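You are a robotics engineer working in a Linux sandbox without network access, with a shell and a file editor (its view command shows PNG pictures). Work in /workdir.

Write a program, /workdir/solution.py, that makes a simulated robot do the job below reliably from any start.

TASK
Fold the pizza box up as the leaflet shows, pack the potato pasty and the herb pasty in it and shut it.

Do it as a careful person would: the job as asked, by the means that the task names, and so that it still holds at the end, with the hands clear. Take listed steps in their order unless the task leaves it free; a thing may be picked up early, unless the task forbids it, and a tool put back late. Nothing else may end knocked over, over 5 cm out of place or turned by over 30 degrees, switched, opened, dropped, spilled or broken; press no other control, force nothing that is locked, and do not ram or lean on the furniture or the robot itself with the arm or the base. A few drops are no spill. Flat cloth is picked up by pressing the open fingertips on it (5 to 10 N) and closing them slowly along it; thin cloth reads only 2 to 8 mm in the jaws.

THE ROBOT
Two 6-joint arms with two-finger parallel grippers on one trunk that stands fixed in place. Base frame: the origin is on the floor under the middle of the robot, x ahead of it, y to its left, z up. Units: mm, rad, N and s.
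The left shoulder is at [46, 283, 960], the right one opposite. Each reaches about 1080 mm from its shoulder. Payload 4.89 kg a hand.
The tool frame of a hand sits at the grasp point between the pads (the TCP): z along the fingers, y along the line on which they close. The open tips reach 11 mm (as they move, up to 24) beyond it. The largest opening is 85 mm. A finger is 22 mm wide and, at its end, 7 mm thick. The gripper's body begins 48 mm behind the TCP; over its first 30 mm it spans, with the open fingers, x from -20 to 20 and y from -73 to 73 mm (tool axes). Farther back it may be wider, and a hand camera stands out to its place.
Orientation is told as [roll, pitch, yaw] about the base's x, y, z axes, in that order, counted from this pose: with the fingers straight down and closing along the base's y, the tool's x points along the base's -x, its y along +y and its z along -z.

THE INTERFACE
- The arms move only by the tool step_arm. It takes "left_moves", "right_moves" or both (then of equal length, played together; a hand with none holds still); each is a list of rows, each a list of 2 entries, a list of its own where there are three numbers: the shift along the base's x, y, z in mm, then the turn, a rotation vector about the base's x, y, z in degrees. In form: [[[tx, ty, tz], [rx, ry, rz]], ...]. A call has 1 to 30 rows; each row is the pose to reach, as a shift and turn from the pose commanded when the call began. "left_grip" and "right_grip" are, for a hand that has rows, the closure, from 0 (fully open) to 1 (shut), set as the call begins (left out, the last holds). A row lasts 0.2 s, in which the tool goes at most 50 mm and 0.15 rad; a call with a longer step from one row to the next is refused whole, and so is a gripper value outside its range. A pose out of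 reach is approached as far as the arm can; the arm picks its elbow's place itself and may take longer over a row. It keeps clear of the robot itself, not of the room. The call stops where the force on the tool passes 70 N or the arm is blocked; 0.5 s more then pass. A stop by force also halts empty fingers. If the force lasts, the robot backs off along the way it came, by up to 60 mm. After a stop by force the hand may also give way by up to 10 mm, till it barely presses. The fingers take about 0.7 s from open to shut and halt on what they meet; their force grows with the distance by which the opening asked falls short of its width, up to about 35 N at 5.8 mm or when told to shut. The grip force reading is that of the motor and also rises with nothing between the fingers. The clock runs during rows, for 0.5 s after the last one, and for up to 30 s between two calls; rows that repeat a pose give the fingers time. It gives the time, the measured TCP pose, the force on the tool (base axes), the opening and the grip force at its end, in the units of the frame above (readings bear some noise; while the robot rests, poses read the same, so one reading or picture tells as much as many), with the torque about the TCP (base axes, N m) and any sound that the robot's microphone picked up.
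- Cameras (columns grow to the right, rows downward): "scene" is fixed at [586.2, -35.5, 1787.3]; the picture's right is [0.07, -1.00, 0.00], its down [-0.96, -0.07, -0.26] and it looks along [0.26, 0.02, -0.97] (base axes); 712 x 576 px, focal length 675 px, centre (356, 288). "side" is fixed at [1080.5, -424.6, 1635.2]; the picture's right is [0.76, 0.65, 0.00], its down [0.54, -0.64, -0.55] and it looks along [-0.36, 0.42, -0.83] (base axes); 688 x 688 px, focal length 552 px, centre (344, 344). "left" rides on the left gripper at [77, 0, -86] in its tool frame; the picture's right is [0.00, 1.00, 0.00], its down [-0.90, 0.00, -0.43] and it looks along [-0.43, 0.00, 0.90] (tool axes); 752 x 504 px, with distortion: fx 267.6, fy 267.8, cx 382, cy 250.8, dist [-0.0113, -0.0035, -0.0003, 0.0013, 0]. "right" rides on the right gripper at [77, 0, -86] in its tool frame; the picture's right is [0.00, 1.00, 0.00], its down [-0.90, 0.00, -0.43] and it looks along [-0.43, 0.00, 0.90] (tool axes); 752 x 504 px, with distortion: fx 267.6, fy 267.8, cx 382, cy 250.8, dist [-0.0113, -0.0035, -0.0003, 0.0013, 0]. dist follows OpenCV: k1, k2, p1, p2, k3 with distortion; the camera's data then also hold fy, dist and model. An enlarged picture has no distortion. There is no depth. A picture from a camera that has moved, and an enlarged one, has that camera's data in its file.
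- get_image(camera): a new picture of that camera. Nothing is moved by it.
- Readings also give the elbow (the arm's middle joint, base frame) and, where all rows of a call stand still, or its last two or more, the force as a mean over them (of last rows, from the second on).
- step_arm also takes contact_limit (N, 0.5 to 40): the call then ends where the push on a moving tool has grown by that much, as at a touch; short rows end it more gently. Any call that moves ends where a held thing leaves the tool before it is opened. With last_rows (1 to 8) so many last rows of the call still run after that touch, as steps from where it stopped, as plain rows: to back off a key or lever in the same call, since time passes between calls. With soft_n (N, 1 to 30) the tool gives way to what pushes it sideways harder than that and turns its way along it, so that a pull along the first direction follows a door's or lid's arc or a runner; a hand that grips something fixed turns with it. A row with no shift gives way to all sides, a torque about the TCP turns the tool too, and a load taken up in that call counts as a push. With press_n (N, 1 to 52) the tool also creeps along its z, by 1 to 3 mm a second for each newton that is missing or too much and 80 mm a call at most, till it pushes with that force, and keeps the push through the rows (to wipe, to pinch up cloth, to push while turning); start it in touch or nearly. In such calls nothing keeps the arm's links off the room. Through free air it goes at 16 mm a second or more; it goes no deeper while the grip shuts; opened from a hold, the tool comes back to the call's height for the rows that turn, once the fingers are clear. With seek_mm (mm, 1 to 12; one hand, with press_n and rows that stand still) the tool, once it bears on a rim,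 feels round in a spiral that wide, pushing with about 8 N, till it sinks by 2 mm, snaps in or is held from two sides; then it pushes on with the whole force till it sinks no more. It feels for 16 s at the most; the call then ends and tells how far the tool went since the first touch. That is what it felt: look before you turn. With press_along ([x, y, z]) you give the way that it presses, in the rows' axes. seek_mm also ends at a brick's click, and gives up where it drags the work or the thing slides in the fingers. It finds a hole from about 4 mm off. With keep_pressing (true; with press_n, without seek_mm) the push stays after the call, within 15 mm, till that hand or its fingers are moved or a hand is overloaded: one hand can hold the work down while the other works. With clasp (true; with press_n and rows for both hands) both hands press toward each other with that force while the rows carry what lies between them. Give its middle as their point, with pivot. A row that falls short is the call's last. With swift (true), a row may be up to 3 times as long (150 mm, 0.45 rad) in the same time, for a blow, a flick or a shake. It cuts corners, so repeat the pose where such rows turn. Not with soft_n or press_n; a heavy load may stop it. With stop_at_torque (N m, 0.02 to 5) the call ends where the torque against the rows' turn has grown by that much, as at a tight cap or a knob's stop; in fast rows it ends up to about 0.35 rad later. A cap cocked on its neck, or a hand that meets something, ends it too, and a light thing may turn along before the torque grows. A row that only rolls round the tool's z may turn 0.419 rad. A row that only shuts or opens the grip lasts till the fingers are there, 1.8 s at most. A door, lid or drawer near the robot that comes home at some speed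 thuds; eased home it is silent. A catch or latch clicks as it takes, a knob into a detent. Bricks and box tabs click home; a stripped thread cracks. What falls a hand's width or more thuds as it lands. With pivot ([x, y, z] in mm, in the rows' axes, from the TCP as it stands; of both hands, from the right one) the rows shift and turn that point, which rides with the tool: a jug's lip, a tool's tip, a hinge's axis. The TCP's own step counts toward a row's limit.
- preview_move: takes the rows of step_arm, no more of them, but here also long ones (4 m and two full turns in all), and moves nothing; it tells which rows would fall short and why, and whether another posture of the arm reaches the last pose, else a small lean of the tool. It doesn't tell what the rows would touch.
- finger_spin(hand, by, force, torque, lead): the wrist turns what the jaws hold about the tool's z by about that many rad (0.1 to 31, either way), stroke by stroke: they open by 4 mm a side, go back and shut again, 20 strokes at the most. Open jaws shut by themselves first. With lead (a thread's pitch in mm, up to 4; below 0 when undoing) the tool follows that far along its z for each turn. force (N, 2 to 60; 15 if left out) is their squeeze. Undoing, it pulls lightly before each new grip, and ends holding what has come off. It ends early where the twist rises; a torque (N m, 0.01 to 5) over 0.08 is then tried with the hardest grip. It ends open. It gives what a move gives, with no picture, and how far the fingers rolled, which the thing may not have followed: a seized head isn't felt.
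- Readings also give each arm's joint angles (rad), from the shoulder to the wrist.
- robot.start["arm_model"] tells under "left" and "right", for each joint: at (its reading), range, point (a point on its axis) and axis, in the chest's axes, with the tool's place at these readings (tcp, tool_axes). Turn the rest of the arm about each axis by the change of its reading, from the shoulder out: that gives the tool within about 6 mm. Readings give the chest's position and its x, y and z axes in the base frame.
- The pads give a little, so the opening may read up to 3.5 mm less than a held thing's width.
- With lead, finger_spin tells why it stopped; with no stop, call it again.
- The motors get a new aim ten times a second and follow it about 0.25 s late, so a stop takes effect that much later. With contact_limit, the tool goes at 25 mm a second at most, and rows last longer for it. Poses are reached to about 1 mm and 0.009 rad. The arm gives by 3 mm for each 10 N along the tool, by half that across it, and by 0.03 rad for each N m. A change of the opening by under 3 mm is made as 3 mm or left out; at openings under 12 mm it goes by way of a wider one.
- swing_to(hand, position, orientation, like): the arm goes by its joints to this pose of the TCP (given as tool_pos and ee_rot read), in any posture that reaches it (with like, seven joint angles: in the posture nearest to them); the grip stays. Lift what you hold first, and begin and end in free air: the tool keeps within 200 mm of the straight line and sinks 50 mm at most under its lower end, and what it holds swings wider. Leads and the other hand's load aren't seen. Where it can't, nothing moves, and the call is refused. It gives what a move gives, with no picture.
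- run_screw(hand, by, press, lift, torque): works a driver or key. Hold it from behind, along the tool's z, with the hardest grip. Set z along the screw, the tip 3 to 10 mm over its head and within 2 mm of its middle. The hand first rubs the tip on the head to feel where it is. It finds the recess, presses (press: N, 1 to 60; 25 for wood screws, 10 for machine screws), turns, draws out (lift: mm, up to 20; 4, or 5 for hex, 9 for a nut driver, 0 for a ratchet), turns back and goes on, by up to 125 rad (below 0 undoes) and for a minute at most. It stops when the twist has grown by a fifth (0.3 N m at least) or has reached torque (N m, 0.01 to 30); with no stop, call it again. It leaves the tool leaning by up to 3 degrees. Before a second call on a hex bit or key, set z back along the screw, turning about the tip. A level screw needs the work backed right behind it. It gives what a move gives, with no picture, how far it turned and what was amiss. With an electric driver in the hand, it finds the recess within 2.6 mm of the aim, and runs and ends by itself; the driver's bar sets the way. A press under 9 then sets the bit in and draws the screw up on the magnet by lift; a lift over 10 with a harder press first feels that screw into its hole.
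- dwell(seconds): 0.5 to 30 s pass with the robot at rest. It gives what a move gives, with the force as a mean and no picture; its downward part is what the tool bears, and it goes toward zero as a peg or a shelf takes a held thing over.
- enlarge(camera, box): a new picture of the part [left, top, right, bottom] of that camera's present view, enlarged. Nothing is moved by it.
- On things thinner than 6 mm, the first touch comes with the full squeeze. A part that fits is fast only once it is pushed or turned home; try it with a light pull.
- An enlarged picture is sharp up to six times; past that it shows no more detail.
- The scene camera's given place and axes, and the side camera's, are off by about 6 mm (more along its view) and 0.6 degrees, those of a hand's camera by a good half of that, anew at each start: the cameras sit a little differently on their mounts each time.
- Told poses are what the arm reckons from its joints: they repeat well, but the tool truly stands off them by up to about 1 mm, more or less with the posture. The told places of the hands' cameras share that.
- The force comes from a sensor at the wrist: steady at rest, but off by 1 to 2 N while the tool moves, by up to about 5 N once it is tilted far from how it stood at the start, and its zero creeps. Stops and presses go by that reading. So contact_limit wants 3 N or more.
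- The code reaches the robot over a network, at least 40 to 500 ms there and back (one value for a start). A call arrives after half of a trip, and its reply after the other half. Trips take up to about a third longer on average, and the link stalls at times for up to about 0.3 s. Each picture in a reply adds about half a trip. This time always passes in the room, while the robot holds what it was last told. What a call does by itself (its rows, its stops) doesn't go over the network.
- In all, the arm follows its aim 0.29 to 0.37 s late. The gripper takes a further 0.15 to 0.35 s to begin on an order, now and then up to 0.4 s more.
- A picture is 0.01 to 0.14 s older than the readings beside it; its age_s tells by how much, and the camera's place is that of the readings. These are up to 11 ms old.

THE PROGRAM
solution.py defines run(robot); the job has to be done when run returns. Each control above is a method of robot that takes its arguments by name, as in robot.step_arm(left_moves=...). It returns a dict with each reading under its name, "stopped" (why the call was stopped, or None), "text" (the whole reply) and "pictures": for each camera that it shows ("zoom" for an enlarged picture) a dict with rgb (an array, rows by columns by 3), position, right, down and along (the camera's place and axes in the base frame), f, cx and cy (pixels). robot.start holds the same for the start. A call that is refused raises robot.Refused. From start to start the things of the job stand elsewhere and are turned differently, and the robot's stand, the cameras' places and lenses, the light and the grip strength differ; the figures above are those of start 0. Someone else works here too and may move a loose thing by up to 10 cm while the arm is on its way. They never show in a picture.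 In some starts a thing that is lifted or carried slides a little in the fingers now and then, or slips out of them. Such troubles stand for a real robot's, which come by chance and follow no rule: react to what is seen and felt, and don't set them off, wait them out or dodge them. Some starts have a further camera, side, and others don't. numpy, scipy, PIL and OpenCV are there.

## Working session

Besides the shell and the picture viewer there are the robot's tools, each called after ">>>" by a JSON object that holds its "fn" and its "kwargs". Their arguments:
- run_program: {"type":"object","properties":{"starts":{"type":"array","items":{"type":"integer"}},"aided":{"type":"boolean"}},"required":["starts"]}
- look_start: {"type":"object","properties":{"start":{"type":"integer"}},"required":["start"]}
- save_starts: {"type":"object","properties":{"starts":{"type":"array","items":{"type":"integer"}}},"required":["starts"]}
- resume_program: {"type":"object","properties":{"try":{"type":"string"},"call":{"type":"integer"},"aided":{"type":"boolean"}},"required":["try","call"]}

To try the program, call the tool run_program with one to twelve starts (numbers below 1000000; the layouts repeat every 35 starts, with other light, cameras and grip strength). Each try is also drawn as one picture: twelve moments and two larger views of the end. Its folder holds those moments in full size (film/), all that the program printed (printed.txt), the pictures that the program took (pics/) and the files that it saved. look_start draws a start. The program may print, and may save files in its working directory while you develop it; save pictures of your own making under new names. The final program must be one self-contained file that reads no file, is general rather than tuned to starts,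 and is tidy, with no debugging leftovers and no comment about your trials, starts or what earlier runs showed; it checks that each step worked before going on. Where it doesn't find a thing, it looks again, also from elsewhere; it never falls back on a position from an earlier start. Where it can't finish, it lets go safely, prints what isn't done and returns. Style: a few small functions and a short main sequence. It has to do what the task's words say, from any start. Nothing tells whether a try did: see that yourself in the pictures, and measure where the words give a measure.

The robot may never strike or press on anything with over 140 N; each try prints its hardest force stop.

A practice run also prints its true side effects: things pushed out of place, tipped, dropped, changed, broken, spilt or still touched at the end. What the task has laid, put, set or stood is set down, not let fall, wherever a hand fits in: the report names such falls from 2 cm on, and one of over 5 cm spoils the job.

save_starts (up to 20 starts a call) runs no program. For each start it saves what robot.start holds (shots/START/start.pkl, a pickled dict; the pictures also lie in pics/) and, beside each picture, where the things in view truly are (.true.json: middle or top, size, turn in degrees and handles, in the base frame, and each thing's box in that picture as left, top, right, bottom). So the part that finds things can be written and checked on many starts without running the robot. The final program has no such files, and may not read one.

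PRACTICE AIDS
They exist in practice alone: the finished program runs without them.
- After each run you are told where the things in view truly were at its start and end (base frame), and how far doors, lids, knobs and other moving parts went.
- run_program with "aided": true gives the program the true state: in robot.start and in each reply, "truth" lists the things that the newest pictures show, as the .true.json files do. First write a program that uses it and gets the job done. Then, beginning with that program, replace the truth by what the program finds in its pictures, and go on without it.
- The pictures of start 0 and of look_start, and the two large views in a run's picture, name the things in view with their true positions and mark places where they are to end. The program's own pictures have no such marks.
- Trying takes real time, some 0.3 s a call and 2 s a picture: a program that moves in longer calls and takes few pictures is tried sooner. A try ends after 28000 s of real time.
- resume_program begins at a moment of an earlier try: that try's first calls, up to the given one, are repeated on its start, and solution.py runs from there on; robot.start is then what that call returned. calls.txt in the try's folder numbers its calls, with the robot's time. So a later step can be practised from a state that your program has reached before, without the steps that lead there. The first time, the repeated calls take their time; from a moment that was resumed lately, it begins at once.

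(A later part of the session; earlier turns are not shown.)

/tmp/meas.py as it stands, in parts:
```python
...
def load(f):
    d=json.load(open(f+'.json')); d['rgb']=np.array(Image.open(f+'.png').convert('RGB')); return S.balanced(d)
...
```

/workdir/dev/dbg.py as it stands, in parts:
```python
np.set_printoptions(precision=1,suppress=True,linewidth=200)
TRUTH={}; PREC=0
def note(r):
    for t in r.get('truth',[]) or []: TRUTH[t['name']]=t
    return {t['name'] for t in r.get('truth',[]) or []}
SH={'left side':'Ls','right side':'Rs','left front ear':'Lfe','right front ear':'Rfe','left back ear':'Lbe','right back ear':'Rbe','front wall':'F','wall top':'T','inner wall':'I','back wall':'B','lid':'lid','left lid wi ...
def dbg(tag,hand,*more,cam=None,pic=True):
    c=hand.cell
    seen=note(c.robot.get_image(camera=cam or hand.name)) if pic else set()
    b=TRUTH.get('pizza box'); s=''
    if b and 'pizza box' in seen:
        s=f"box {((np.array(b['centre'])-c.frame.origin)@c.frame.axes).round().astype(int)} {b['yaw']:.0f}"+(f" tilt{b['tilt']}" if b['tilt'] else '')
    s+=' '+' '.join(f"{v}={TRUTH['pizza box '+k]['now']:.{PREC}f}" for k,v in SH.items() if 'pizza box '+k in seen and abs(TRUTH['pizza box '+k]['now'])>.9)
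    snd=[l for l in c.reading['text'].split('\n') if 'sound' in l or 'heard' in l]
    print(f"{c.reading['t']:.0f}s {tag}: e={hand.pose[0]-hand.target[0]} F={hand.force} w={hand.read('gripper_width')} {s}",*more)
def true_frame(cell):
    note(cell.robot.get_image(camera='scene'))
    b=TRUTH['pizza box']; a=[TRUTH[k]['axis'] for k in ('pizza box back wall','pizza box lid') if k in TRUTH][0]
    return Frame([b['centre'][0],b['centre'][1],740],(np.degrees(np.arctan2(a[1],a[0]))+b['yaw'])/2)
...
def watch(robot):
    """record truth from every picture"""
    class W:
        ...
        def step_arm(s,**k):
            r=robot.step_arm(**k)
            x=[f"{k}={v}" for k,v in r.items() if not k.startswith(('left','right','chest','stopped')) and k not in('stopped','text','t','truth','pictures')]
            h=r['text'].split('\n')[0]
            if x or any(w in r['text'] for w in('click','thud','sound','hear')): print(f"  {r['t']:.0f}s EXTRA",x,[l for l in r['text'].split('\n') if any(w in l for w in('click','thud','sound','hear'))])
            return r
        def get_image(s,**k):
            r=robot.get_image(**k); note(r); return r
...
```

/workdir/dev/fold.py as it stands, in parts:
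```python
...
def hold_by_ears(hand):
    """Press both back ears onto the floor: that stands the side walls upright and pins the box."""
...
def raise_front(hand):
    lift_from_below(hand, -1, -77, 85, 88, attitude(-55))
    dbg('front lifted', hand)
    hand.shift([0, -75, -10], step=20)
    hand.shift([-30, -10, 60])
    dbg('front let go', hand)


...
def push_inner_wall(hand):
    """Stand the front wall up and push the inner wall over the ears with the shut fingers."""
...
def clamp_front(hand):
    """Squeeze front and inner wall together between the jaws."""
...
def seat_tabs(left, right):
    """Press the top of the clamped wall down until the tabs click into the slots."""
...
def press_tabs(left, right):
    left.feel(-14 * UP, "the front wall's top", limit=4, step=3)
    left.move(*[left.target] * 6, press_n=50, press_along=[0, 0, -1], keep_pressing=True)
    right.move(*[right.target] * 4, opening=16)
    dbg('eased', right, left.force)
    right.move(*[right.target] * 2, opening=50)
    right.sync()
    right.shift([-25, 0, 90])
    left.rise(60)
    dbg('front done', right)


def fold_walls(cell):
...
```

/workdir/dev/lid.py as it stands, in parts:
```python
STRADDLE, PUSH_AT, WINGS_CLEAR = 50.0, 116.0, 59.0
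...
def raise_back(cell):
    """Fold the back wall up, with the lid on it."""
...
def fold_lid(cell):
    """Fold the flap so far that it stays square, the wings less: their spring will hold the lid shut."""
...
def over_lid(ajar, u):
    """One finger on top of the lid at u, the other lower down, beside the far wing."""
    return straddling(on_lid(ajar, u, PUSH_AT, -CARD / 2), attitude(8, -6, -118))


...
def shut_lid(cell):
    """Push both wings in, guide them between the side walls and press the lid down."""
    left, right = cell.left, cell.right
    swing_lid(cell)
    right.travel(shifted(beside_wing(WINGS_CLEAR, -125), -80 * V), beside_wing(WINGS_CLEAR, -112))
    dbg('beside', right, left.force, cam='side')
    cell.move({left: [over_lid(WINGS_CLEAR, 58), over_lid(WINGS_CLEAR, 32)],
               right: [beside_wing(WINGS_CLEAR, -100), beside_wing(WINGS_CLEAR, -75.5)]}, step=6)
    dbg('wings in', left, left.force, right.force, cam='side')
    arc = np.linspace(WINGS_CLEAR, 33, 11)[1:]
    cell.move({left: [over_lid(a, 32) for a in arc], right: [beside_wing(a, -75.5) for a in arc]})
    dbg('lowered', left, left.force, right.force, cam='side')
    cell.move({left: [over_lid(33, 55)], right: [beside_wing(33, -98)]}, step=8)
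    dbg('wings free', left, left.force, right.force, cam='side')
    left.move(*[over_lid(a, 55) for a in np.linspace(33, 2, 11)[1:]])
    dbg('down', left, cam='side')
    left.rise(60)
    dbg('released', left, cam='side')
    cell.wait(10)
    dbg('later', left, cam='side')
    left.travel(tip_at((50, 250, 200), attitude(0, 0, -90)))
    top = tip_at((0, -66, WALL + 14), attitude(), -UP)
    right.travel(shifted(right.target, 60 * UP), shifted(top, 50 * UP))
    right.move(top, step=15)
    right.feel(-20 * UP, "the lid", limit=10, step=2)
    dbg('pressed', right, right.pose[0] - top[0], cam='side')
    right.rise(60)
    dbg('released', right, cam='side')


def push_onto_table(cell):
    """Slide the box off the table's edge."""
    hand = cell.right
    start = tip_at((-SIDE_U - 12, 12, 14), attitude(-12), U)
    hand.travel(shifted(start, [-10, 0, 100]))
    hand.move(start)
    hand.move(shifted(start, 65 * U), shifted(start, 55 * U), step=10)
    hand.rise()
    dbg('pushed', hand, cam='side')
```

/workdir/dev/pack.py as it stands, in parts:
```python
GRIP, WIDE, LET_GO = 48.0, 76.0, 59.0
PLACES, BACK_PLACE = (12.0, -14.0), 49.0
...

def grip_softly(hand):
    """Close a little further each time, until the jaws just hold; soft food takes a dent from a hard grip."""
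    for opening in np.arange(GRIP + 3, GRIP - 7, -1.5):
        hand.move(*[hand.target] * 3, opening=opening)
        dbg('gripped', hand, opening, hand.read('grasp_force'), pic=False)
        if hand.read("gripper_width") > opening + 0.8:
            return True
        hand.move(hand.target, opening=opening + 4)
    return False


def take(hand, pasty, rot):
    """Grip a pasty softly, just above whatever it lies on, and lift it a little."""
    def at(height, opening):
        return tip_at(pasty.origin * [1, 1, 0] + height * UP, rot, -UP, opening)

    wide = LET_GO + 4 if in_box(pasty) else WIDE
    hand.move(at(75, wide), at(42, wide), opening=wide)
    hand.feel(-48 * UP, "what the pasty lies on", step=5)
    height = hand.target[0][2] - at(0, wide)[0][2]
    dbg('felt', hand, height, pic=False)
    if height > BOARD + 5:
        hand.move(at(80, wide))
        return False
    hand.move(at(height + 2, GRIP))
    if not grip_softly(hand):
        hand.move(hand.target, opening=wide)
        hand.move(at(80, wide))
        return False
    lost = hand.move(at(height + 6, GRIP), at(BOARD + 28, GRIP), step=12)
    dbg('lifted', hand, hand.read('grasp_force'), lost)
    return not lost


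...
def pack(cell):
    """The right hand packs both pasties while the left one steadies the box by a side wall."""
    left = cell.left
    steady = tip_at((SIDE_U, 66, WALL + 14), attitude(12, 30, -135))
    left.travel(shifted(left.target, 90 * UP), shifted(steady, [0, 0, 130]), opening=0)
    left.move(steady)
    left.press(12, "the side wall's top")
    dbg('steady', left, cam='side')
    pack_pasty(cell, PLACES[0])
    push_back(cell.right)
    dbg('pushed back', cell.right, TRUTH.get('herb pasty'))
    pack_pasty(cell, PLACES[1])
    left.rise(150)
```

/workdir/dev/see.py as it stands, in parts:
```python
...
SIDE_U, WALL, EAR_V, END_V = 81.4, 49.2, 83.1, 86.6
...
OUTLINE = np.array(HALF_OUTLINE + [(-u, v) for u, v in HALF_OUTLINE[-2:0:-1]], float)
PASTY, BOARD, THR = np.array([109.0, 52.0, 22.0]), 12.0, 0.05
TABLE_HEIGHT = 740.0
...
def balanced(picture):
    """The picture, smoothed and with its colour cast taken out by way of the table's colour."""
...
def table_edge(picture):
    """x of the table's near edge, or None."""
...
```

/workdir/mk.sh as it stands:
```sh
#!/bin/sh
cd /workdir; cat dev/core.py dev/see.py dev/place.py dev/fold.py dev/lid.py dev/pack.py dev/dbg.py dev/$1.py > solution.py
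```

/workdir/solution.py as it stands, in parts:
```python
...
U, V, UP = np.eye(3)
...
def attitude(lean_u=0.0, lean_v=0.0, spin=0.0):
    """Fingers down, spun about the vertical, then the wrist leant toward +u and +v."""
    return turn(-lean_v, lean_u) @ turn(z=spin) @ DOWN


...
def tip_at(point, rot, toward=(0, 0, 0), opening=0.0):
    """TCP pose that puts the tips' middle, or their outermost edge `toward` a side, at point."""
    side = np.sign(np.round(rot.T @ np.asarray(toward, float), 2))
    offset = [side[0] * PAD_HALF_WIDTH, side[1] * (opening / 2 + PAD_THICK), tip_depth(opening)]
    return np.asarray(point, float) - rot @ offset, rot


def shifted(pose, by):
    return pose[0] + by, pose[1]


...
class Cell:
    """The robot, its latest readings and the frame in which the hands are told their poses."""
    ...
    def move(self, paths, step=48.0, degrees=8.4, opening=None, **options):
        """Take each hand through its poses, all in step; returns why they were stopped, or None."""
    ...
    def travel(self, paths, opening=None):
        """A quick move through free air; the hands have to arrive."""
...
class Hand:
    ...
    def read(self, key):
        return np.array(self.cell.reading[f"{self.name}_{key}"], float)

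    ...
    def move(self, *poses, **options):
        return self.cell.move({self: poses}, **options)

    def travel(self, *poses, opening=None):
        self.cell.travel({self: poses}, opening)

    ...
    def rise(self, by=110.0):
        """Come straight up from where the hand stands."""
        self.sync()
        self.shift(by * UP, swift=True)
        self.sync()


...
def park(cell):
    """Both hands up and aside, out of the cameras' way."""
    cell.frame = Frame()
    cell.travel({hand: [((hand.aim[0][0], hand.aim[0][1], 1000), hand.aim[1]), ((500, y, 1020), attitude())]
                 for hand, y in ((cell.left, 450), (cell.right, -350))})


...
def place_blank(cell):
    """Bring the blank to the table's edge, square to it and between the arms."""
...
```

```bash
cd /workdir; python3 - <<'E'
s=open('dev/pack.py').read()
a=s.index('def grip_softly'); b=s.index('def take(')
s=s[:a]+'''def grip_softly(hand):
    """Close a little further each time, until the jaws just hold; soft food takes a dent from a hard grip."""
    opening = PASTY[1] - 1
    while opening > PASTY[1] - 10:
        hand.move(*[hand.target] * 3, opening=opening)
        dbg('gripped', hand, opening, hand.read('grasp_force'), pic=False)
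        if hand.read("grasp_force") > 3:
            return True
        opening = min(opening - 0.5, hand.read("gripper_width") - 1.7)
        hand.move(hand.target, opening=opening + 6)
    return False


'''+s[b:]
s=s.replace('''    left.travel(shifted(left.target, 90 * UP), shifted(steady, [0, 0, 130]), opening=0)
''','''    cell.right.travel(shifted(cell.right.target, 70 * UP), ((-40, -380, 260), attitude()))
    left.travel(shifted(left.target, 90 * UP), shifted(steady, [0, 0, 130]), opening=0)
''')
s=s.replace("dbg('pushed back', cell.right, TRUTH.get('herb pasty'))","dbg('pushed back', cell.right)")
s=s.replace("GRIP, WIDE, LET_GO = 48.0","GRIP, WIDE, LET_GO = 50.0")
open('dev/pack.py','w').write(s)
s=open('dev/see.py').read(); s=s.replace("12.0, 0.05","12.0, 0.065"); open('dev/see.py','w').write(s)
s=open('dev/lid.py').read()
s=s.replace("over_lid(WINGS_CLEAR, 32)","over_lid(WINGS_CLEAR, 29)").replace("over_lid(a, 32)","over_lid(a, 29)").replace("-75.5)","-73.5)")
a=s.index("    dbg('released', left, cam='side')"); b=s.index('def push_onto_table')
s=s[:a]+'''    left.travel(tip_at((50, 250, 200), attitude(0, 0, -90)))
    flush = tip_at((0, -58, WALL + 1.5), attitude(), -UP)
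    right.travel(shifted(right.target, 60 * UP), shifted(flush, 60 * UP))
    right.move(shifted(flush, 16 * UP), step=15)
    right.move(flush, flush, flush, step=3)
    dbg('pressed', right, cam='side')
    right.rise(60)


'''+s[b:]
open('dev/lid.py','w').write(s)
s=open('dev/fold.py').read()
s=s.replace('''    dbg('eased', right, left.force)
''','''    dbg('eased', right, left.force, right.cell.reading.get('heard'))
''')
s=s.rstrip('\n')+'''


def fold_front(cell):
    left, right = cell.left, cell.right
    raise_front(right)
    left.rise()
    hold_by_ears(left)
    push_inner_wall(right)
    clamp_front(right)
    seat_tabs(left, right)


'''
open('dev/fold.py','w').write(s)
s=open('dev/dbg.py').read()
s=s.replace("""            if x or any(w in r['text'] for w in('click','thud','sound','hear')): print(f"  {r['t']:.0f}s EXTRA",x,[l for l in r['text'].split('\\n') if any(w in l for w in('click','thud','sound','hear'))])""",
"""            if r.get('heard') or (r['stopped'] and 'as much as was asked' not in r['stopped']): print(f"  {r['t']:.0f}s EXTRA",r.get('heard'),r['stopped'])""")
s=s.replace("""    s+=' '+' '.join(f"{v}={TRUTH['pizza box '+k]['now']:.{PREC}f}" for k,v in SH.items() if 'pizza box '+k in seen and abs(TRUTH['pizza box '+k]['now'])>.9)""",
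"""    for k,v in SH.items():
        if 'pizza box '+k in seen and abs(TRUTH['pizza box '+k]['now']-LAST.get(k,0))>1.2:
            LAST[k]=TRUTH['pizza box '+k]['now']; s+=f" {v}={LAST[k]:.{PREC}f}\"""")
s=s.replace("TRUTH={}; PREC=0","TRUTH={}; PREC=0; LAST={}")
s=s.replace("seen=note(c.robot.get_image(camera=cam or hand.name)) if pic else set()","if cam not in c.robot.start['pictures']: cam=cam and 'scene'\n    seen=note(c.robot.get_image(camera=cam or hand.name)) if pic else set()")
open('dev/dbg.py','w').write(s)
E
cat > dev/full.py <<'E'
def mock_run(robot):
    global locate, pack_pasty
    locate=lambda cell,o,h,spot,l: cell.left.travel((np.array(spot,float),attitude()))
    pack_pasty=lambda *a:None
    cell=Cell(robot); cell.frame=true_frame(cell); go(cell)
def go(cell):
    fold_walls(cell)
    fold_front(cell)
    raise_back(cell)
    fold_lid(cell)
    pack(cell)
    shut_lid(cell)
    push_onto_table(cell)
    park(cell)
def main(robot):
    cell=Cell(watch(robot))
    place_blank(cell)
    go(cell)
    print('DONE')
E
./mk.sh full; D=4 python3 dev/mock.py 616 170 745 170 | awk '/ERR/ || /el0\.[0-5]/ || /gap[0-9] / || /gap1[0-9] / || /gap-/ || /lim0\.[0-3]/' | cut -c1-160; python3 - <<'E'
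import pickle,json,sys
sys.path.insert(0,'/workdir')
import solution as S
for k in range(20):
    st=pickle.load(open(f'/workdir/shots/{k}/start.pkl','rb'))
    T=json.load(open(f'/workdir/shots/{k}/pics/000_scene.true.json'))
    T=T['things'] if isinstance(T,dict) and 'things' in T else T
    d={t['name']:t for t in (T if isinstance(T,list) else list(T.values())[-1])}
    e=S.table_edge(S.balanced(st['pictures']['scene']))
    print(k,'side' in st['pictures'],round(e),*[(n[:3],[int(x) for x in d[n]['centre'][:2]],int(d[n]['yaw'])) for n in('pizza box','potato pasty','herb pasty') if n in d])
E
```

```text
1068 1070 667 524 hand.move(*poses[1:], step=8)              el2.07 lim1.4 s1.0 gap17 low62 | el1.72 lim1.3 s1.0 gap17 low62 3s
1068 1070 667 528 hand.move(*over)                           el2.08 lim1.4 s1.0 gap17 low97 | el1.72 lim1.3 s1.0 gap17 low97 2s
1068 1070 667 531 hand.move(*over[::-2], shifted(over[0], 12 el2.05 lim1.4 s1.0 gap17 low97 | el1.70 lim1.3 s1.0 gap17 low97 2s
1068 1070 669 517 prise_up(hand, hinge, outward, length, rot el1.32 lim1.1 s1.0 gap15 low69 | el0.68 lim0.8 s1.0 gap15 low69 24s
1068 1070 669 524 hand.move(*poses[1:], step=8)              el1.38 lim1.1 s1.0 gap16 low74 | el0.78 lim0.8 s1.0 gap16 low74 3s
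1068 1070 669 528 hand.move(*over)                           el1.57 lim1.3 s1.0 gap19 low97 | el1.07 lim1.0 s1.0 gap19 low97 2s
1068 1073 745 right.move(*descent, step=12)                  el1.12 lim0.9 s0.9 gap156 low51 | el0.54 lim0.6 s0.9 gap156 low51 5s
1068 1073 746 195 self.feel(-16 * UP, what, limit=4, step=3) el1.12 lim0.9 s0.9 gap168 low43 | el0.54 lim0.6 s0.9 gap168 low43 1s
1068 1073 746 196 self.move(*[shifted(self.target, [-2, 0, 0 el1.12 lim0.9 s0.9 gap170 low43 | el0.55 lim0.6 s0.9 gap170 low43 2s
1068 1073 749 524 hand.move(*poses[1:], step=8)              el2.21 lim1.4 s1.0 gap15 low62 | el1.84 lim1.4 s1.0 gap15 low62 3s
1068 1073 749 528 hand.move(*over)                           el2.21 lim1.4 s1.0 gap15 low103 | el1.83 lim1.4 s1.0 gap15 low103 2s
1068 1073 749 531 hand.move(*over[::-2], shifted(over[0], 12 el2.18 lim1.4 s1.0 gap15 low103 | el1.82 lim1.4 s1.0 gap15 low103 2s
1068 1073 751 524 hand.move(*poses[1:], step=8)              el1.56 lim1.2 s1.0 gap18 low74 | el1.03 lim0.9 s1.0 gap18 low74 3s
1068 1073 751 528 hand.move(*over)                           el1.69 lim1.3 s1.0 gap18 low103 | el1.21 lim1.1 s1.0 gap18 low103 2s
1068 1073 751 531 hand.move(*over[::-2], shifted(over[0], 12 el1.60 lim1.3 s1.0 gap18 low103 | el1.10 lim1.1 s1.0 gap18 low103 2s
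1068 1073 755 right.rise()                                   el1.10 lim0.9 s0.9 gap158 low79 | el0.52 lim0.7 s0.9 gap158 low79 1s
1068 1074 993 cell.right.travel(shifted(cell.right.target, 7 el1.05 lim1.1 s0.9 gap170 low223 | el0.40 lim0.8 s0.9 gap170 low223 3s
1068 1075 800 792 left.move(*path)                           el1.20 lim1.2 s0.9 gap124 low87 | el0.51 lim0.9 s0.9 gap124 low87 4s
1068 1075 803 cell.move({left: [over_lid(WINGS_CLEAR, 58), o el1.21 lim1.3 s1.0 gap72 low205 | el0.53 lim0.9 s1.0 gap67 low205 2s
1068 1075 809 cell.move({left: [over_lid(33, 55)], right: [b el1.20 lim1.2 s1.0 gap84 low159 | el0.52 lim0.8 s1.0 gap78 low159 2s
1068 1075 811 left.move(*[over_lid(a, 55) for a in np.linspa el1.19 lim1.1 s1.0 gap80 low120 | el0.51 lim0.8 s1.0 gap76 low120 3s
1068 1075 813 left.rise(60)                                  el1.15 lim1.2 s1.0 gap90 low150 | el0.43 lim0.8 s1.0 gap85 low150 1s
0 True 589 ('piz', [786, 38], 4) ('pot', [869, -239], -105) ('her', [963, -274], -114)
1 True 576 ('piz', [779, 158], 0) ('pot', [814, -204], 32) ('her', [769, -115], 23)
2 True 629 ('piz', [802, 175], 20) ('pot', [861, -200], 56) ('her', [782, -138], 47)
3 True 642 ('piz', [753, 183], -14) ('pot', [913, -200], 110) ('her', [816, -227], 101)
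4 True 571 ('piz', [796, 174], 13) ('pot', [979, -122], 129) ('her', [896, -178], 120)
5 True 581 ('piz', [777, 70], -17) ('pot', [935, -233], 87) ('her', [836, -220], 78)
6 True 627 ('piz', [803, 95], 27) ('pot', [945, -269], 72) ('her', [852, -230], 63)
7 True 568 ('piz', [785, 49], -20) ('pot', [1017, -207], 114) ('her', [923, -240], 105)
8 True 632 ('piz', [769, -17], -29) ('pot', [994, -292], 71) ('her', [902, -251], 62)
9 True 593 ('piz', [731, -38], -5) ('pot', [815, -323], 161) ('her', [775, -415], 152)
10 True 633 ('piz', [793, 204], 4) ('pot', [997, -175], -118) ('her', [1081, -229], -127)
11 True 578 ('piz', [830, 186], 0) ('pot', [854, -156], -169) ('her', [865, -256], -178)
12 True 677 ('piz', [852, 187], 17) ('pot', [892, -249], 99) ('her', [792, -256], 90)
13 True 593 ('piz', [750, 110], 39) ('pot', [811, -197], 162) ('her', [772, -289], 153)
14 True 571 ('piz', [804, 46], 5) ('pot', [848, -280], -75) ('her', [947, -262], -84)
15 True 614 ('piz', [828, 238], 50) ('pot', [817, -87], -62) ('her', [909, -48], -71)
16 True 572 ('piz', [843, 187], 35) ('pot', [772, -97], -129) ('her', [844, -167], -138)
17 True 567 ('piz', [803, 240], 9) ('pot', [735, -180], -33) ('her', [796, -101], -42)
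18 True 676 ('piz', [831, 213], -9) ('pot', [855, -117], -135) ('her', [919, -193], -144)
19 True 575 ('piz', [742, 262], 1) ('pot', [868, -164], 52) ('her', [795, -96], 43)
```

```bash
cd /workdir; sed -i 's/cell.right.travel(shifted(cell.right.target, 70 \* UP), ((-40/cell.right.travel(shifted(cell.right.target, [0, -80, 30]), ((-40/' dev/pack.py; ./mk.sh full
```

```text
(no output)
```

>>> {"fn": "run_program", "kwargs": {"starts": [12,7,15], "aided": true}}

```text
start 12: the program ran to its end; ended at 101 s after 50 calls; force stops 0; side effects: none; picture: runs/035_start12/film.png
truly, at the start (base frame, mm): pizza box middle [852.0, 187.0, 741.0], turned 17.0 degrees; potato pasty middle [892.0, -249.0, 763.0], turned 99.0 degrees; pizza box inside top [852.0, 189.0, 743.0], turned 17.0 degrees; herb pasty middle [792.0, -256.0, 763.0], turned 90.0 degrees; pizza box left back ear middle [718.0, 262.0, 741.0], turned to 0.0 degrees (shut 90.0, open 0.0); cooling board middle [842.0, -252.0, 746.0], turned 94.0 degrees; pizza box left side middle [751.0, 156.0, 741.0], turned to 0.0 degrees (shut 90.0, open 0.0); pizza box left lid wing middle [695.0, 370.0, 741.0], turned to 0.0 degrees (shut 90.0, open 0.0); pizza box left front ear middle [784.0, 49.0, 741.0], turned to -0.0 degrees (shut 90.0, open 0.0); pizza box back wall middle [819.0, 294.0, 741.0], turned to -0.0 degrees (shut 90.0, open 0.0); pizza box lid middle [788.0, 395.0, 741.0], turned to 0.0 degrees (shut 90.0, open 0.0)
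truly, at the end (base frame, mm): pizza box middle [736.0, 169.0, 742.0], turned 1.0 degrees; potato pasty middle [892.0, -249.0, 763.0], turned 99.0 degrees; pizza box inside top [736.0, 171.0, 743.0], turned 1.0 degrees; herb pasty middle [792.0, -256.0, 763.0], turned 90.0 degrees; pizza box inner wall middle [738.0, 2.0, 742.0], turned to -0.0 degrees (shut 90.0, open 0.0); pizza box wall top middle [738.0, 30.0, 742.0], turned to -0.0 degrees (shut 90.0, open 0.0); pizza box front wall middle [737.0, 58.0, 742.0], turned to 0.0 degrees (shut 90.0, open 0.0); pizza box right side middle [842.0, 171.0, 742.0], turned to 0.1 degrees (shut 90.0, open 0.0); pizza box left front ear middle [631.0, 55.0, 742.0], turned to 0.0 degrees (shut 90.0, open 0.0); pizza box right front ear middle [843.0, 58.0, 742.0], turned to 0.0 degrees (shut 90.0, open 0.0); cooling board middle [842.0, -252.0, 746.0], turned 94.0 degrees; pizza box back wall middle [734.0, 280.0, 742.0], turned to -0.0 degrees (shut 90.0, open 0.0); pizza box right back ear middle [840.0, 281.0, 742.0], turned to 0.1 degrees (shut 90.0, open 0.0); pizza box left side middle [630.0, 168.0, 742.0], turned to 0.1 degrees (shut 90.0, open 0.0); pizza box left back ear middle [628.0, 278.0, 742.0], turned to 0.0 degrees (shut 90.0, open 0.0); pizza box lid middle [733.0, 386.0, 741.0], turned to 0.0 degrees (shut 90.0, open 0.0)
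truly, parts that move: pizza box left back ear turns from 90 (shut) to 0 (open) degrees: 0 at the start, 0 to 0 on the way, 0 at the end; pizza box left side turns from 90 (shut) to 0 (open) degrees: 0 at the start, 0 to 0.1 on the way, 0.1 at the end; pizza box left lid wing turns from 90 (shut) to 0 (open) degrees: 0 at the start, 0 to 0.1 on the way, 0.1 at the end; pizza box left front ear turns from 90 (shut) to 0 (open) degrees: -0 at the start, -0 to -0 on the way, 0 at the end; pizza box back wall turns from 90 (shut) to 0 (open) degrees: -0 at the start, -0 to -0 on the way, -0 at the end; pizza box lid turns from 90 (shut) to 0 (open) degrees: 0 at the start, 0 to 0 on the way, 0 at the end; pizza box lid flap turns from 90 (shut) to 0 (open) degrees: 0 at the start, 0 to 0.1 on the way, 0.1 at the end; pizza box front wall turns from 90 (shut) to 0 (open) degrees: -0 at the start, -0 to -0 on the way, 0 at the end
13s blank [851.8 188.1 740. ] 17.3 mount [0.1 1.4 3.  0.1 0.4 0.2] len 960.0 edge 680.7 true ([852.0, 187.0, 741.0], 17.0)
24s dragged: e=[ 3.4  2.6 -3.7] F=[ 6.2  4.9 17.7] w=0.0  [ 9.4 -3.1 19.8]
29s blank [752.5 168.2 740. ] 5.3 mount [ 0.   0.1 -0.1 -0.   0.   0. ] len 850.0 edge None true ([753.0, 168.0, 742.0], 5.0)
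40s dragged: e=[-0.1  0.6 -3.5] F=[-6.9  2.1 18.1] w=0.0  [ 8.5 -2.2 17.1]
44s blank [745.5 168.4 740. ] 3.1 mount [-0.   0.1 -0.2 -0.   0.   0. ] len 805.0 edge None true ([745.0, 168.0, 742.0], 3.0)
55s dragged: e=[ 0.5  0.  -3.6] F=[-4.2 -0.1 18.7] w=0.0  [ 9.4 -1.2 18.1]
60s blank [742.1 168.6 740. ] 2.4 mount [ 0.   0.1 -0.2 -0.   0.   0. ] len 800.0 edge None true ([742.0, 168.0, 742.0], 2.0)
68s dragged: e=[ 0.1 -0.5 -3.6] F=[-4.   0.  16.3] w=0.0  [ 8.8 -2.5 17.5]
73s blank [739.8 169.  740. ] 1.9 mount [ 0.   0.1 -0.2 -0.   0.   0. ] len 805.0 edge None true ([740.0, 169.0, 742.0], 2.0)
82s dragged: e=[ 0.2  0.8 -3.6] F=[-3.6  0.6 16.9] w=0.0  [ 8.3 -2.2 16.6]
87s blank [737.9 169.3 740. ] 1.4 mount [ 0.   0.1 -0.2 -0.   0.   0. ] len 805.0 edge None true ([738.0, 169.0, 742.0], 1.0)
96s dragged: e=[-0.7  0.5 -3.6] F=[-6.2  0.3 17.1] w=0.0  [ 8.6 -1.3 16.6]
100s blank [735.8 169.3 740. ] 0.9 mount [ 0.   0.1 -0.1 -0.   0.   0. ] len 795.0 edge None true ([736.0, 169.0, 742.0], 1.0)
EXC Trouble("the flat box would not slide to the table's edge") ['main:1080', 'place_blank:473']

start 7: the program ran to its end; ended at 605 s after 349 calls; force stops 0; side effects: pasty broken; picture: runs/035_start7/film.png
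truly, at the start (base frame, mm): pizza box middle [785.0, 49.0, 741.0], turned -20.0 degrees; potato pasty middle [1017.0, -207.0, 763.0], turned 114.0 degrees; pizza box inside top [785.0, 51.0, 743.0], turned -20.0 degrees; herb pasty middle [923.0, -240.0, 763.0], turned 105.0 degrees; pizza box left back ear middle [724.0, 190.0, 741.0], turned to 0.0 degrees (shut 90.0, open 0.0); pizza box left side middle [685.0, 86.0, 741.0], turned to 0.0 degrees (shut 90.0, open 0.0); pizza box left lid wing middle [772.0, 289.0, 741.0], turned to 0.0 degrees (shut 90.0, open 0.0); pizza box back wall middle [824.0, 154.0, 741.0], turned to -0.0 degrees (shut 90.0, open 0.0); pizza box lid middle [861.0, 253.0, 741.0], turned to 0.0 degrees (shut 90.0, open 0.0); pizza box left front ear middle [646.0, -19.0, 741.0], turned to -0.0 degrees (shut 90.0, open 0.0); pizza box right back ear middle [923.0, 116.0, 741.0], turned to 0.0 degrees (shut 90.0, open 0.0); pizza box front wall middle [746.0, -55.0, 741.0], turned to -0.0 degrees (shut 90.0, open 0.0); pizza box lid flap middle [896.0, 348.0, 741.0], turned to 0.0 degrees (shut 90.0, open 0.0); pizza box right side middle [884.0, 12.0, 741.0], turned to 0.0 degrees (shut 90.0, open 0.0); pizza box right lid wing middle [952.0, 222.0, 741.0], turned to 0.0 degrees (shut 90.0, open 0.0); pizza box wall top middle [736.0, -81.0, 741.0], turned to -0.0 degrees (shut 90.0, open 0.0)
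truly, at the end (base frame, mm): pizza box middle [680.0, 86.0, 741.0], turned -7.0 degrees; pizza box back wall middle [690.0, 172.0, 766.0], turned to 90.5 degrees (shut 90.0, open 0.0); pizza box left lid wing middle [603.0, 96.0, 772.0], turned to 87.8 degrees (shut 90.0, open 0.0); pizza box left side middle [599.0, 96.0, 766.0], turned to 89.6 degrees (shut 90.0, open 0.0)
truly, parts that move: pizza box left back ear turns from 90 (shut) to 0 (open) degrees: 0 at the start, -2.5 to 161.6 on the way, 93.8 at the end; pizza box left side turns from 90 (shut) to 0 (open) degrees: 0 at the start, 0 to 135.7 on the way, 89.6 at the end; pizza box left lid wing turns from 90 (shut) to 0 (open) degrees: 0 at the start, 0 to 102.2 on the way, 87.8 at the end; pizza box back wall turns from 90 (shut) to 0 (open) degrees: -0 at the start, -0.3 to 90.6 on the way, 90.5 at the end; pizza box lid turns from 90 (shut) to 0 (open) degrees: 0 at the start, -1 to 89.4 on the way, 89.4 at the end; pizza box left front ear turns from 90 (shut) to 0 (open) degrees: -0 at the start, -2.6 to 157.8 on the way, 89.6 at the end; pizza box right back ear turns from 90 (shut) to 0 (open) degrees: 0 at the start, -6.3 to 156.7 on the way, 90.9 at the end; pizza box front wall turns from 90 (shut) to 0 (open) degrees: -0 at the start, -0 to 90.6 on the way, 89.4 at the end
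7.5 0.0
446s gripped: e=[-0.3 -0.1 -0.3] F=[-0.9  0.3  0.6] w=47.6  47.0 1.8
450s gripped: e=[-0.2 -0.1  0.5] F=[-0.   0.1  0.5] w=46.5  45.9 4.5
451s lifted: e=[-0.3 -0.2 -0.2] F=[-0.2  0.7 -1.3] w=46.5 box [-2 -1  2] -1 4.7 None
460s set: e=[0. 0. 0.] F=[-0.1 -0.1  0. ] w=46.5  False 3.9
464s see  [630 110] 0 s0.16 (h err [ 3  2 -9] 1) [1008 -216] -35 s0.12 (p err [ 2 13  0] 31) [648  14] 0 s0.07 (h err [-15  98  -9] 1)
473s pushed back: e=[0. 0. 0.] F=[ 0.1  0.2 -0.4] w=0.0 box [-3 -1  2] -1
476s see  [622 168] 0 s0.15 (h err [ 12 -20  -9] 3) [1006 -182] -65 s0.12 (p err [27 -1  0] 1)
480s see  [1008 -212] -60 s0.11 (p err [ 0 10  0] 6)
484s see  [1010 -200] -40 s0.11 (p err [10 -1  0] 26)
488s see  [1008 -202] -65 s0.15 (p err [8 6 0] 1)
492s see  [1010 -198] -40 s0.11 (p err [11 -2  0] 26)
501s felt: e=[-0.  -0.4  0. ] F=[0.6 0.8 0.5] w=75.9  11.20131515089836
505s gripped: e=[-0.5 -0.6  1.7] F=[0.7 1.4 3.4] w=55.7  51.0 20.7
506s lifted: e=[-0.2 -1.  -0.6] F=[ 0.6  0.2 -1.1] w=54.5 box [-3 -1  2] -1 17.0 None
514s set: e=[0. 0. 0.] F=[1.6 0.7 1. ] w=54.5  False 15.6
520s see  [638  78] -20 s0.19 (p err [ 4  5 -9] 3) [650 138] -15 s0.09 (h err [-18   6  -9] -12)
523s see  [664  68] -30 s0.09 (p err [-25   1  -9] -7)
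525s see  [654  72] -35 s0.12 (p err [-14   1  -9] -12)
531s felt: e=[0.3 0.3 0. ] F=[-0.2  0.2  0.7] w=63.2  5.550613350109931
535s gripped: e=[-0.3  0.5  0.4] F=[-0.2 -0.3  2.1] w=52.9  51.0 8.3
537s lifted: e=[-0.5  0.3 -0.3] F=[ 0.1  0.2 -1.5] w=52.9 box [-3 -1  2] -1 7.4 None
542s set: e=[0. 0. 0.] F=[ 0.2  0.3 -0.1] w=52.9  False 7.4
547s see  [624  84] 0 s0.14 (p err [-9  3 -9] -9) [652 142] -15 s0.09 (h err [-20   5  -9] -12)
565s swung: e=[0.  0.9 0.1] F=[0.1 1.1 1.1] w=49.9 box [-4 -1  1] -1 B=90 lid=29 [ 0.6 -1.1 20.5]
570s beside: e=[-0.5 -0.3 -0.1] F=[0.1 0.1 0.2] w=0.0 box [-5 -3  1] -2 lid=28 [0.9 0.7 0.8]
572s wings in: e=[ 2.2  1.1 -0.1] F=[ 7.4 -0.   0.5] w=50.4 box [ -3 -10   1] -3 lid=25 Lw=100 Rw=92 [ 7.4 -0.   0.5] [-6.7  0.6  0.2]
576s lowered: e=[1.5 0.8 0. ] F=[ 4.4 -0.2  3. ] w=50.4 box [ -1 -10   1] -5 lid=53 Lw=102 [ 4.4 -0.2  3. ] [-5.  -0.1  0.8]
578s wings free: e=[ 0.4  0.4 -1.2] F=[ 0.5 -0.6 -0.1] w=49.7 box [  2 -10   1] -5 Lw=87 Rw=89 [ 0.5 -0.6 -0.1] [0.2 0.5 0. ]
581s down: e=[ 0.3  0.6 -0. ] F=[ 0.6 -0.3  3.9] w=49.9 box [  2 -10   1] -5 lid=87
592s pressed: e=[-0.8 -1.1  0.7] F=[0.2 0.1 2.3] w=0.0 box [  2 -10   1] -5 lid=89
601s pushed: e=[0. 0. 0.] F=[ 0.6  0.6 -0.4] w=0.0 box [ 50 -13   1] -7
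DONE

start 15: the program ran to its end; ended at 480 s after 284 calls; force stops 0; side effects: pastybox right side is still touched; picture: runs/035_start15/film.png
truly, at the start (base frame, mm): pizza box middle [828.0, 238.0, 741.0], turned 50.0 degrees; potato pasty middle [817.0, -87.0, 763.0], turned -62.0 degrees; pizza box inside top [827.0, 239.0, 743.0], turned 50.0 degrees; herb pasty middle [909.0, -48.0, 763.0], turned -71.0 degrees; pizza box lid middle [661.0, 376.0, 741.0], turned to -0.0 degrees (shut 90.0, open 0.0); pizza box lid flap middle [583.0, 441.0, 741.0], turned to -0.0 degrees (shut 90.0, open 0.0); pizza box right lid wing middle [720.0, 452.0, 741.0], turned to 0.0 degrees (shut 90.0, open 0.0); pizza box left lid wing middle [597.0, 304.0, 741.0], turned to 0.0 degrees (shut 90.0, open 0.0); pizza box back wall middle [743.0, 309.0, 741.0], turned to -0.0 degrees (shut 90.0, open 0.0); pizza box right back ear middle [811.0, 390.0, 741.0], turned to 0.0 degrees (shut 90.0, open 0.0); pizza box left back ear middle [676.0, 227.0, 741.0], turned to 0.0 degrees (shut 90.0, open 0.0); cooling board middle [863.0, -68.0, 746.0], turned -67.0 degrees; pizza box right side middle [896.0, 320.0, 741.0], turned to -0.0 degrees (shut 90.0, open 0.0); pizza box left side middle [761.0, 156.0, 741.0], turned to 0.0 degrees (shut 90.0, open 0.0); pizza box left front ear middle [847.0, 84.0, 741.0], turned to -0.0 degrees (shut 90.0, open 0.0)
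truly, at the end (base frame, mm): pizza box middle [683.0, 98.0, 742.0], turned 0.0 degrees; potato pasty middle [690.0, 112.0, 754.0], turned -7.0 degrees; pizza box inside top [683.0, 100.0, 743.0], turned 0.0 degrees; herb pasty middle [908.0, -53.0, 763.0], turned -71.0 degrees; pizza box right back ear middle [737.0, 180.0, 765.0], turned to 91.6 degrees (shut 90.0, open 0.0); pizza box right side middle [764.0, 98.0, 766.0], turned to 91.4 degrees (shut 90.0, open 0.0); pizza box back wall middle [683.0, 206.0, 753.0], turned to 28.8 degrees (shut 90.0, open 0.0); pizza box right lid wing middle [771.0, 295.0, 819.0], turned to 56.9 degrees (shut 90.0, open 0.0); pizza box left back ear middle [630.0, 180.0, 765.0], turned to 92.7 degrees (shut 90.0, open 0.0); pizza box lid middle [684.0, 300.0, 804.0], turned to -0.5 degrees (shut 90.0, open 0.0); cooling board middle [862.0, -74.0, 746.0], turned -67.0 degrees; pizza box wall top middle [683.0, 15.0, 790.0], turned to 93.3 degrees (shut 90.0, open 0.0); pizza box inner wall middle [683.0, 18.0, 766.0], turned to 85.9 degrees (shut 90.0, open 0.0); pizza box left side middle [602.0, 98.0, 766.0], turned to 91.3 degrees (shut 90.0, open 0.0); pizza box front wall middle [683.0, 11.0, 766.0], turned to 89.4 degrees (shut 90.0, open 0.0); pizza box lid flap middle [684.0, 359.0, 859.0], turned to 98.0 degrees (shut 90.0, open 0.0)
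truly, parts that move: pizza box lid turns from 90 (shut) to 0 (open) degrees: -0 at the start, -1 to 5.5 on the way, -0.5 at the end; pizza box lid flap turns from 90 (shut) to 0 (open) degrees: -0 at the start, -0 to 167.3 on the way, 98 at the end; pizza box right lid wing turns from 90 (shut) to 0 (open) degrees: 0 at the start, 0 to 99.6 on the way, 56.9 at the end; pizza box left lid wing turns from 90 (shut) to 0 (open) degrees: 0 at the start, 0 to 98.1 on the way, 55.9 at the end; pizza box back wall turns from 90 (shut) to 0 (open) degrees: -0 at the start, -0.1 to 90.6 on the way, 28.8 at the end; pizza box right back ear turns from 90 (shut) to 0 (open) degrees: 0 at the start, -4.2 to 157.2 on the way, 91.6 at the end; pizza box left back ear turns from 90 (shut) to 0 (open) degrees: 0 at the start, -4.6 to 160.5 on the way, 92.7 at the end; pizza box right side turns from 90 (shut) to 0 (open) degrees: -0 at the start, -0 to 136.6 on the way, 91.4 at the end
=[-1.6 -0.9  0.4] F=[-4.7 -3.4  1. ] w=0.0 box [ 0  8 40] 0 tilt26 Lw=98
355s panel done: e=[-0.6 -0.3  0.5] F=[-0.2 -0.6  1.1] w=0.0 box [ 0  8 40] 0 tilt26 Lw=56
365s squeezed: e=[ 5.  -0.   1.9] F=[17.6  0.1 -0.2] w=0.0  [ 1.4  0.  -1.9]
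368s prised: e=[4.6 0.3 3.4] F=[14.4 -2.5  3. ] w=0.0 box [ 0  8 40] 0 tilt26 Rw=34 True
381s panel held: e=[ 0.8 -0.8  0.4] F=[ 3.7 -3.3  0.5] w=0.0 box [ 0  8 40] 0 tilt26 Rw=100
383s panel done: e=[-1.   0.1 -0.8] F=[-0.5 -0.8 -0.3] w=0.0 box [ 0  8 40] 0 tilt26 Rw=57
395s squeezed: e=[-0.3  5.6  1.9] F=[-3.  12.9  5.1] w=0.0  [-0.  -0.1 -2.2]
398s prised: e=[-0.8  5.6  2.5] F=[-5.3 15.7  5.8] w=0.0 box [ 0  8 40] 0 tilt26 flap=33 True
411s panel held: e=[-0.5  0.1  1.1] F=[ 0.3 -1.2  2.2] w=0.0 box [ 0  8 40] 0 tilt26 flap=167
413s panel done: e=[-0.1 -0.6  0.7] F=[-1.2 -1.4 -0.2] w=0.0 box [ 0  8 40] 0 tilt26 flap=98
416s lid folded: e=[0. 0. 0.] F=[-0.1  1.5  0. ] w=0.0 box [-1 -2  1] 0 B=29
428s steady: e=[ 0.7 -0.2 -1.9] F=[ 0.6 -1.6 10.9] w=0.0 box [-3 -2  2] 0
430s see  [798 -86] -60 s0.16 (p err [15 13  0] 2) [888 -48] -70 s0.10 (h err [12 17  0] 1)
432s see  [816 -92] -60 s0.14 (p err [1 1 0] 2) [912 -44] -60 s0.08 (h err [ 6 -8  0] 11)
434s see  [814 -90] -60 s0.15 (p err [3 2 0] 2) [906 -48] -75 s0.08 (h err [5 1 0] -4)
440s felt: e=[-0.1 -0.5  0. ] F=[0.1 0.  1.7] w=76.0  11.629945825397627
443s gripped: e=[-0.1 -0.4  0.1] F=[-0.4 -0.6  0. ] w=51.6  51.0 1.1
446s gripped: e=[-0.7 -0.4 -0. ] F=[-0.5 -0.3  0.2] w=51.6  49.9 3.7
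447s lifted: e=[-0.5 -0.4 -0.4] F=[ 0.1 -0.1 -1.4] w=51.6 box [-4 -2  2] 0 3.2 None
453s set: e=[0. 0. 0.] F=[ 0.1  0.4 -0.4] w=51.6  False 2.5
457s see  [916 -26] -25 s0.09 (h err [  4 -28   0] 46)
461s see  [672 116] -5 s0.19 (p err [18 -2 -9] 2) [888 -48] -70 s0.10 (h err [12 17  0] 1)
464s see  [906 -50] -70 s0.11 (h err [4 1 0] 1)
469s see  [892 -38] 85 s0.08 (h err [-14 -17   0] -24)
474s see  [686 104] -20 s0.12 (p err [ 1  9 -9] -13) [908 -56] -70 s0.10 (h err [-3  1  0] 1)
478s astray: e=[-13.4   5.6   0. ] F=[0.4 0.  0. ] w=85.2  {'left_mean force': [-1.94, -1.13, 11.08], 'left_still pressing with': 12, 'right_mean force': [0.33, 0.15, 0.0]}
480s astray: e=[-11.9   3.4   0.4] F=[ 0.1 -0.5  0.3] w=85.2  {'left_mean force': [-1.87, -1.1, 11.02], 'left_still pressing with': 12, 'right_mean force': [-0.06, -0.28, 0.16]}
EXC Trouble('the right hand could not get to its place') ['main:1081', 'go:1074', 'pack:998', 'pack_pasty:976', 'look_closely:881', 'travel:180', 'travel:127']
```

```bash
cd /workdir; ls -la --time-style=full-iso runs/035*/printed.txt
```

```text
-rw-r--r-- 1 agent agent 1427 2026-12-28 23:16:21.157396117 +0000 runs/035_start12/printed.txt
-rw-r--r-- 1 agent agent 7117 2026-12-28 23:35:57.769445745 +0000 runs/035_start15/printed.txt
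-rw-r--r-- 1 agent agent 8380 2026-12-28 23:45:20.061469461 +0000 runs/035_start7/printed.txt
```

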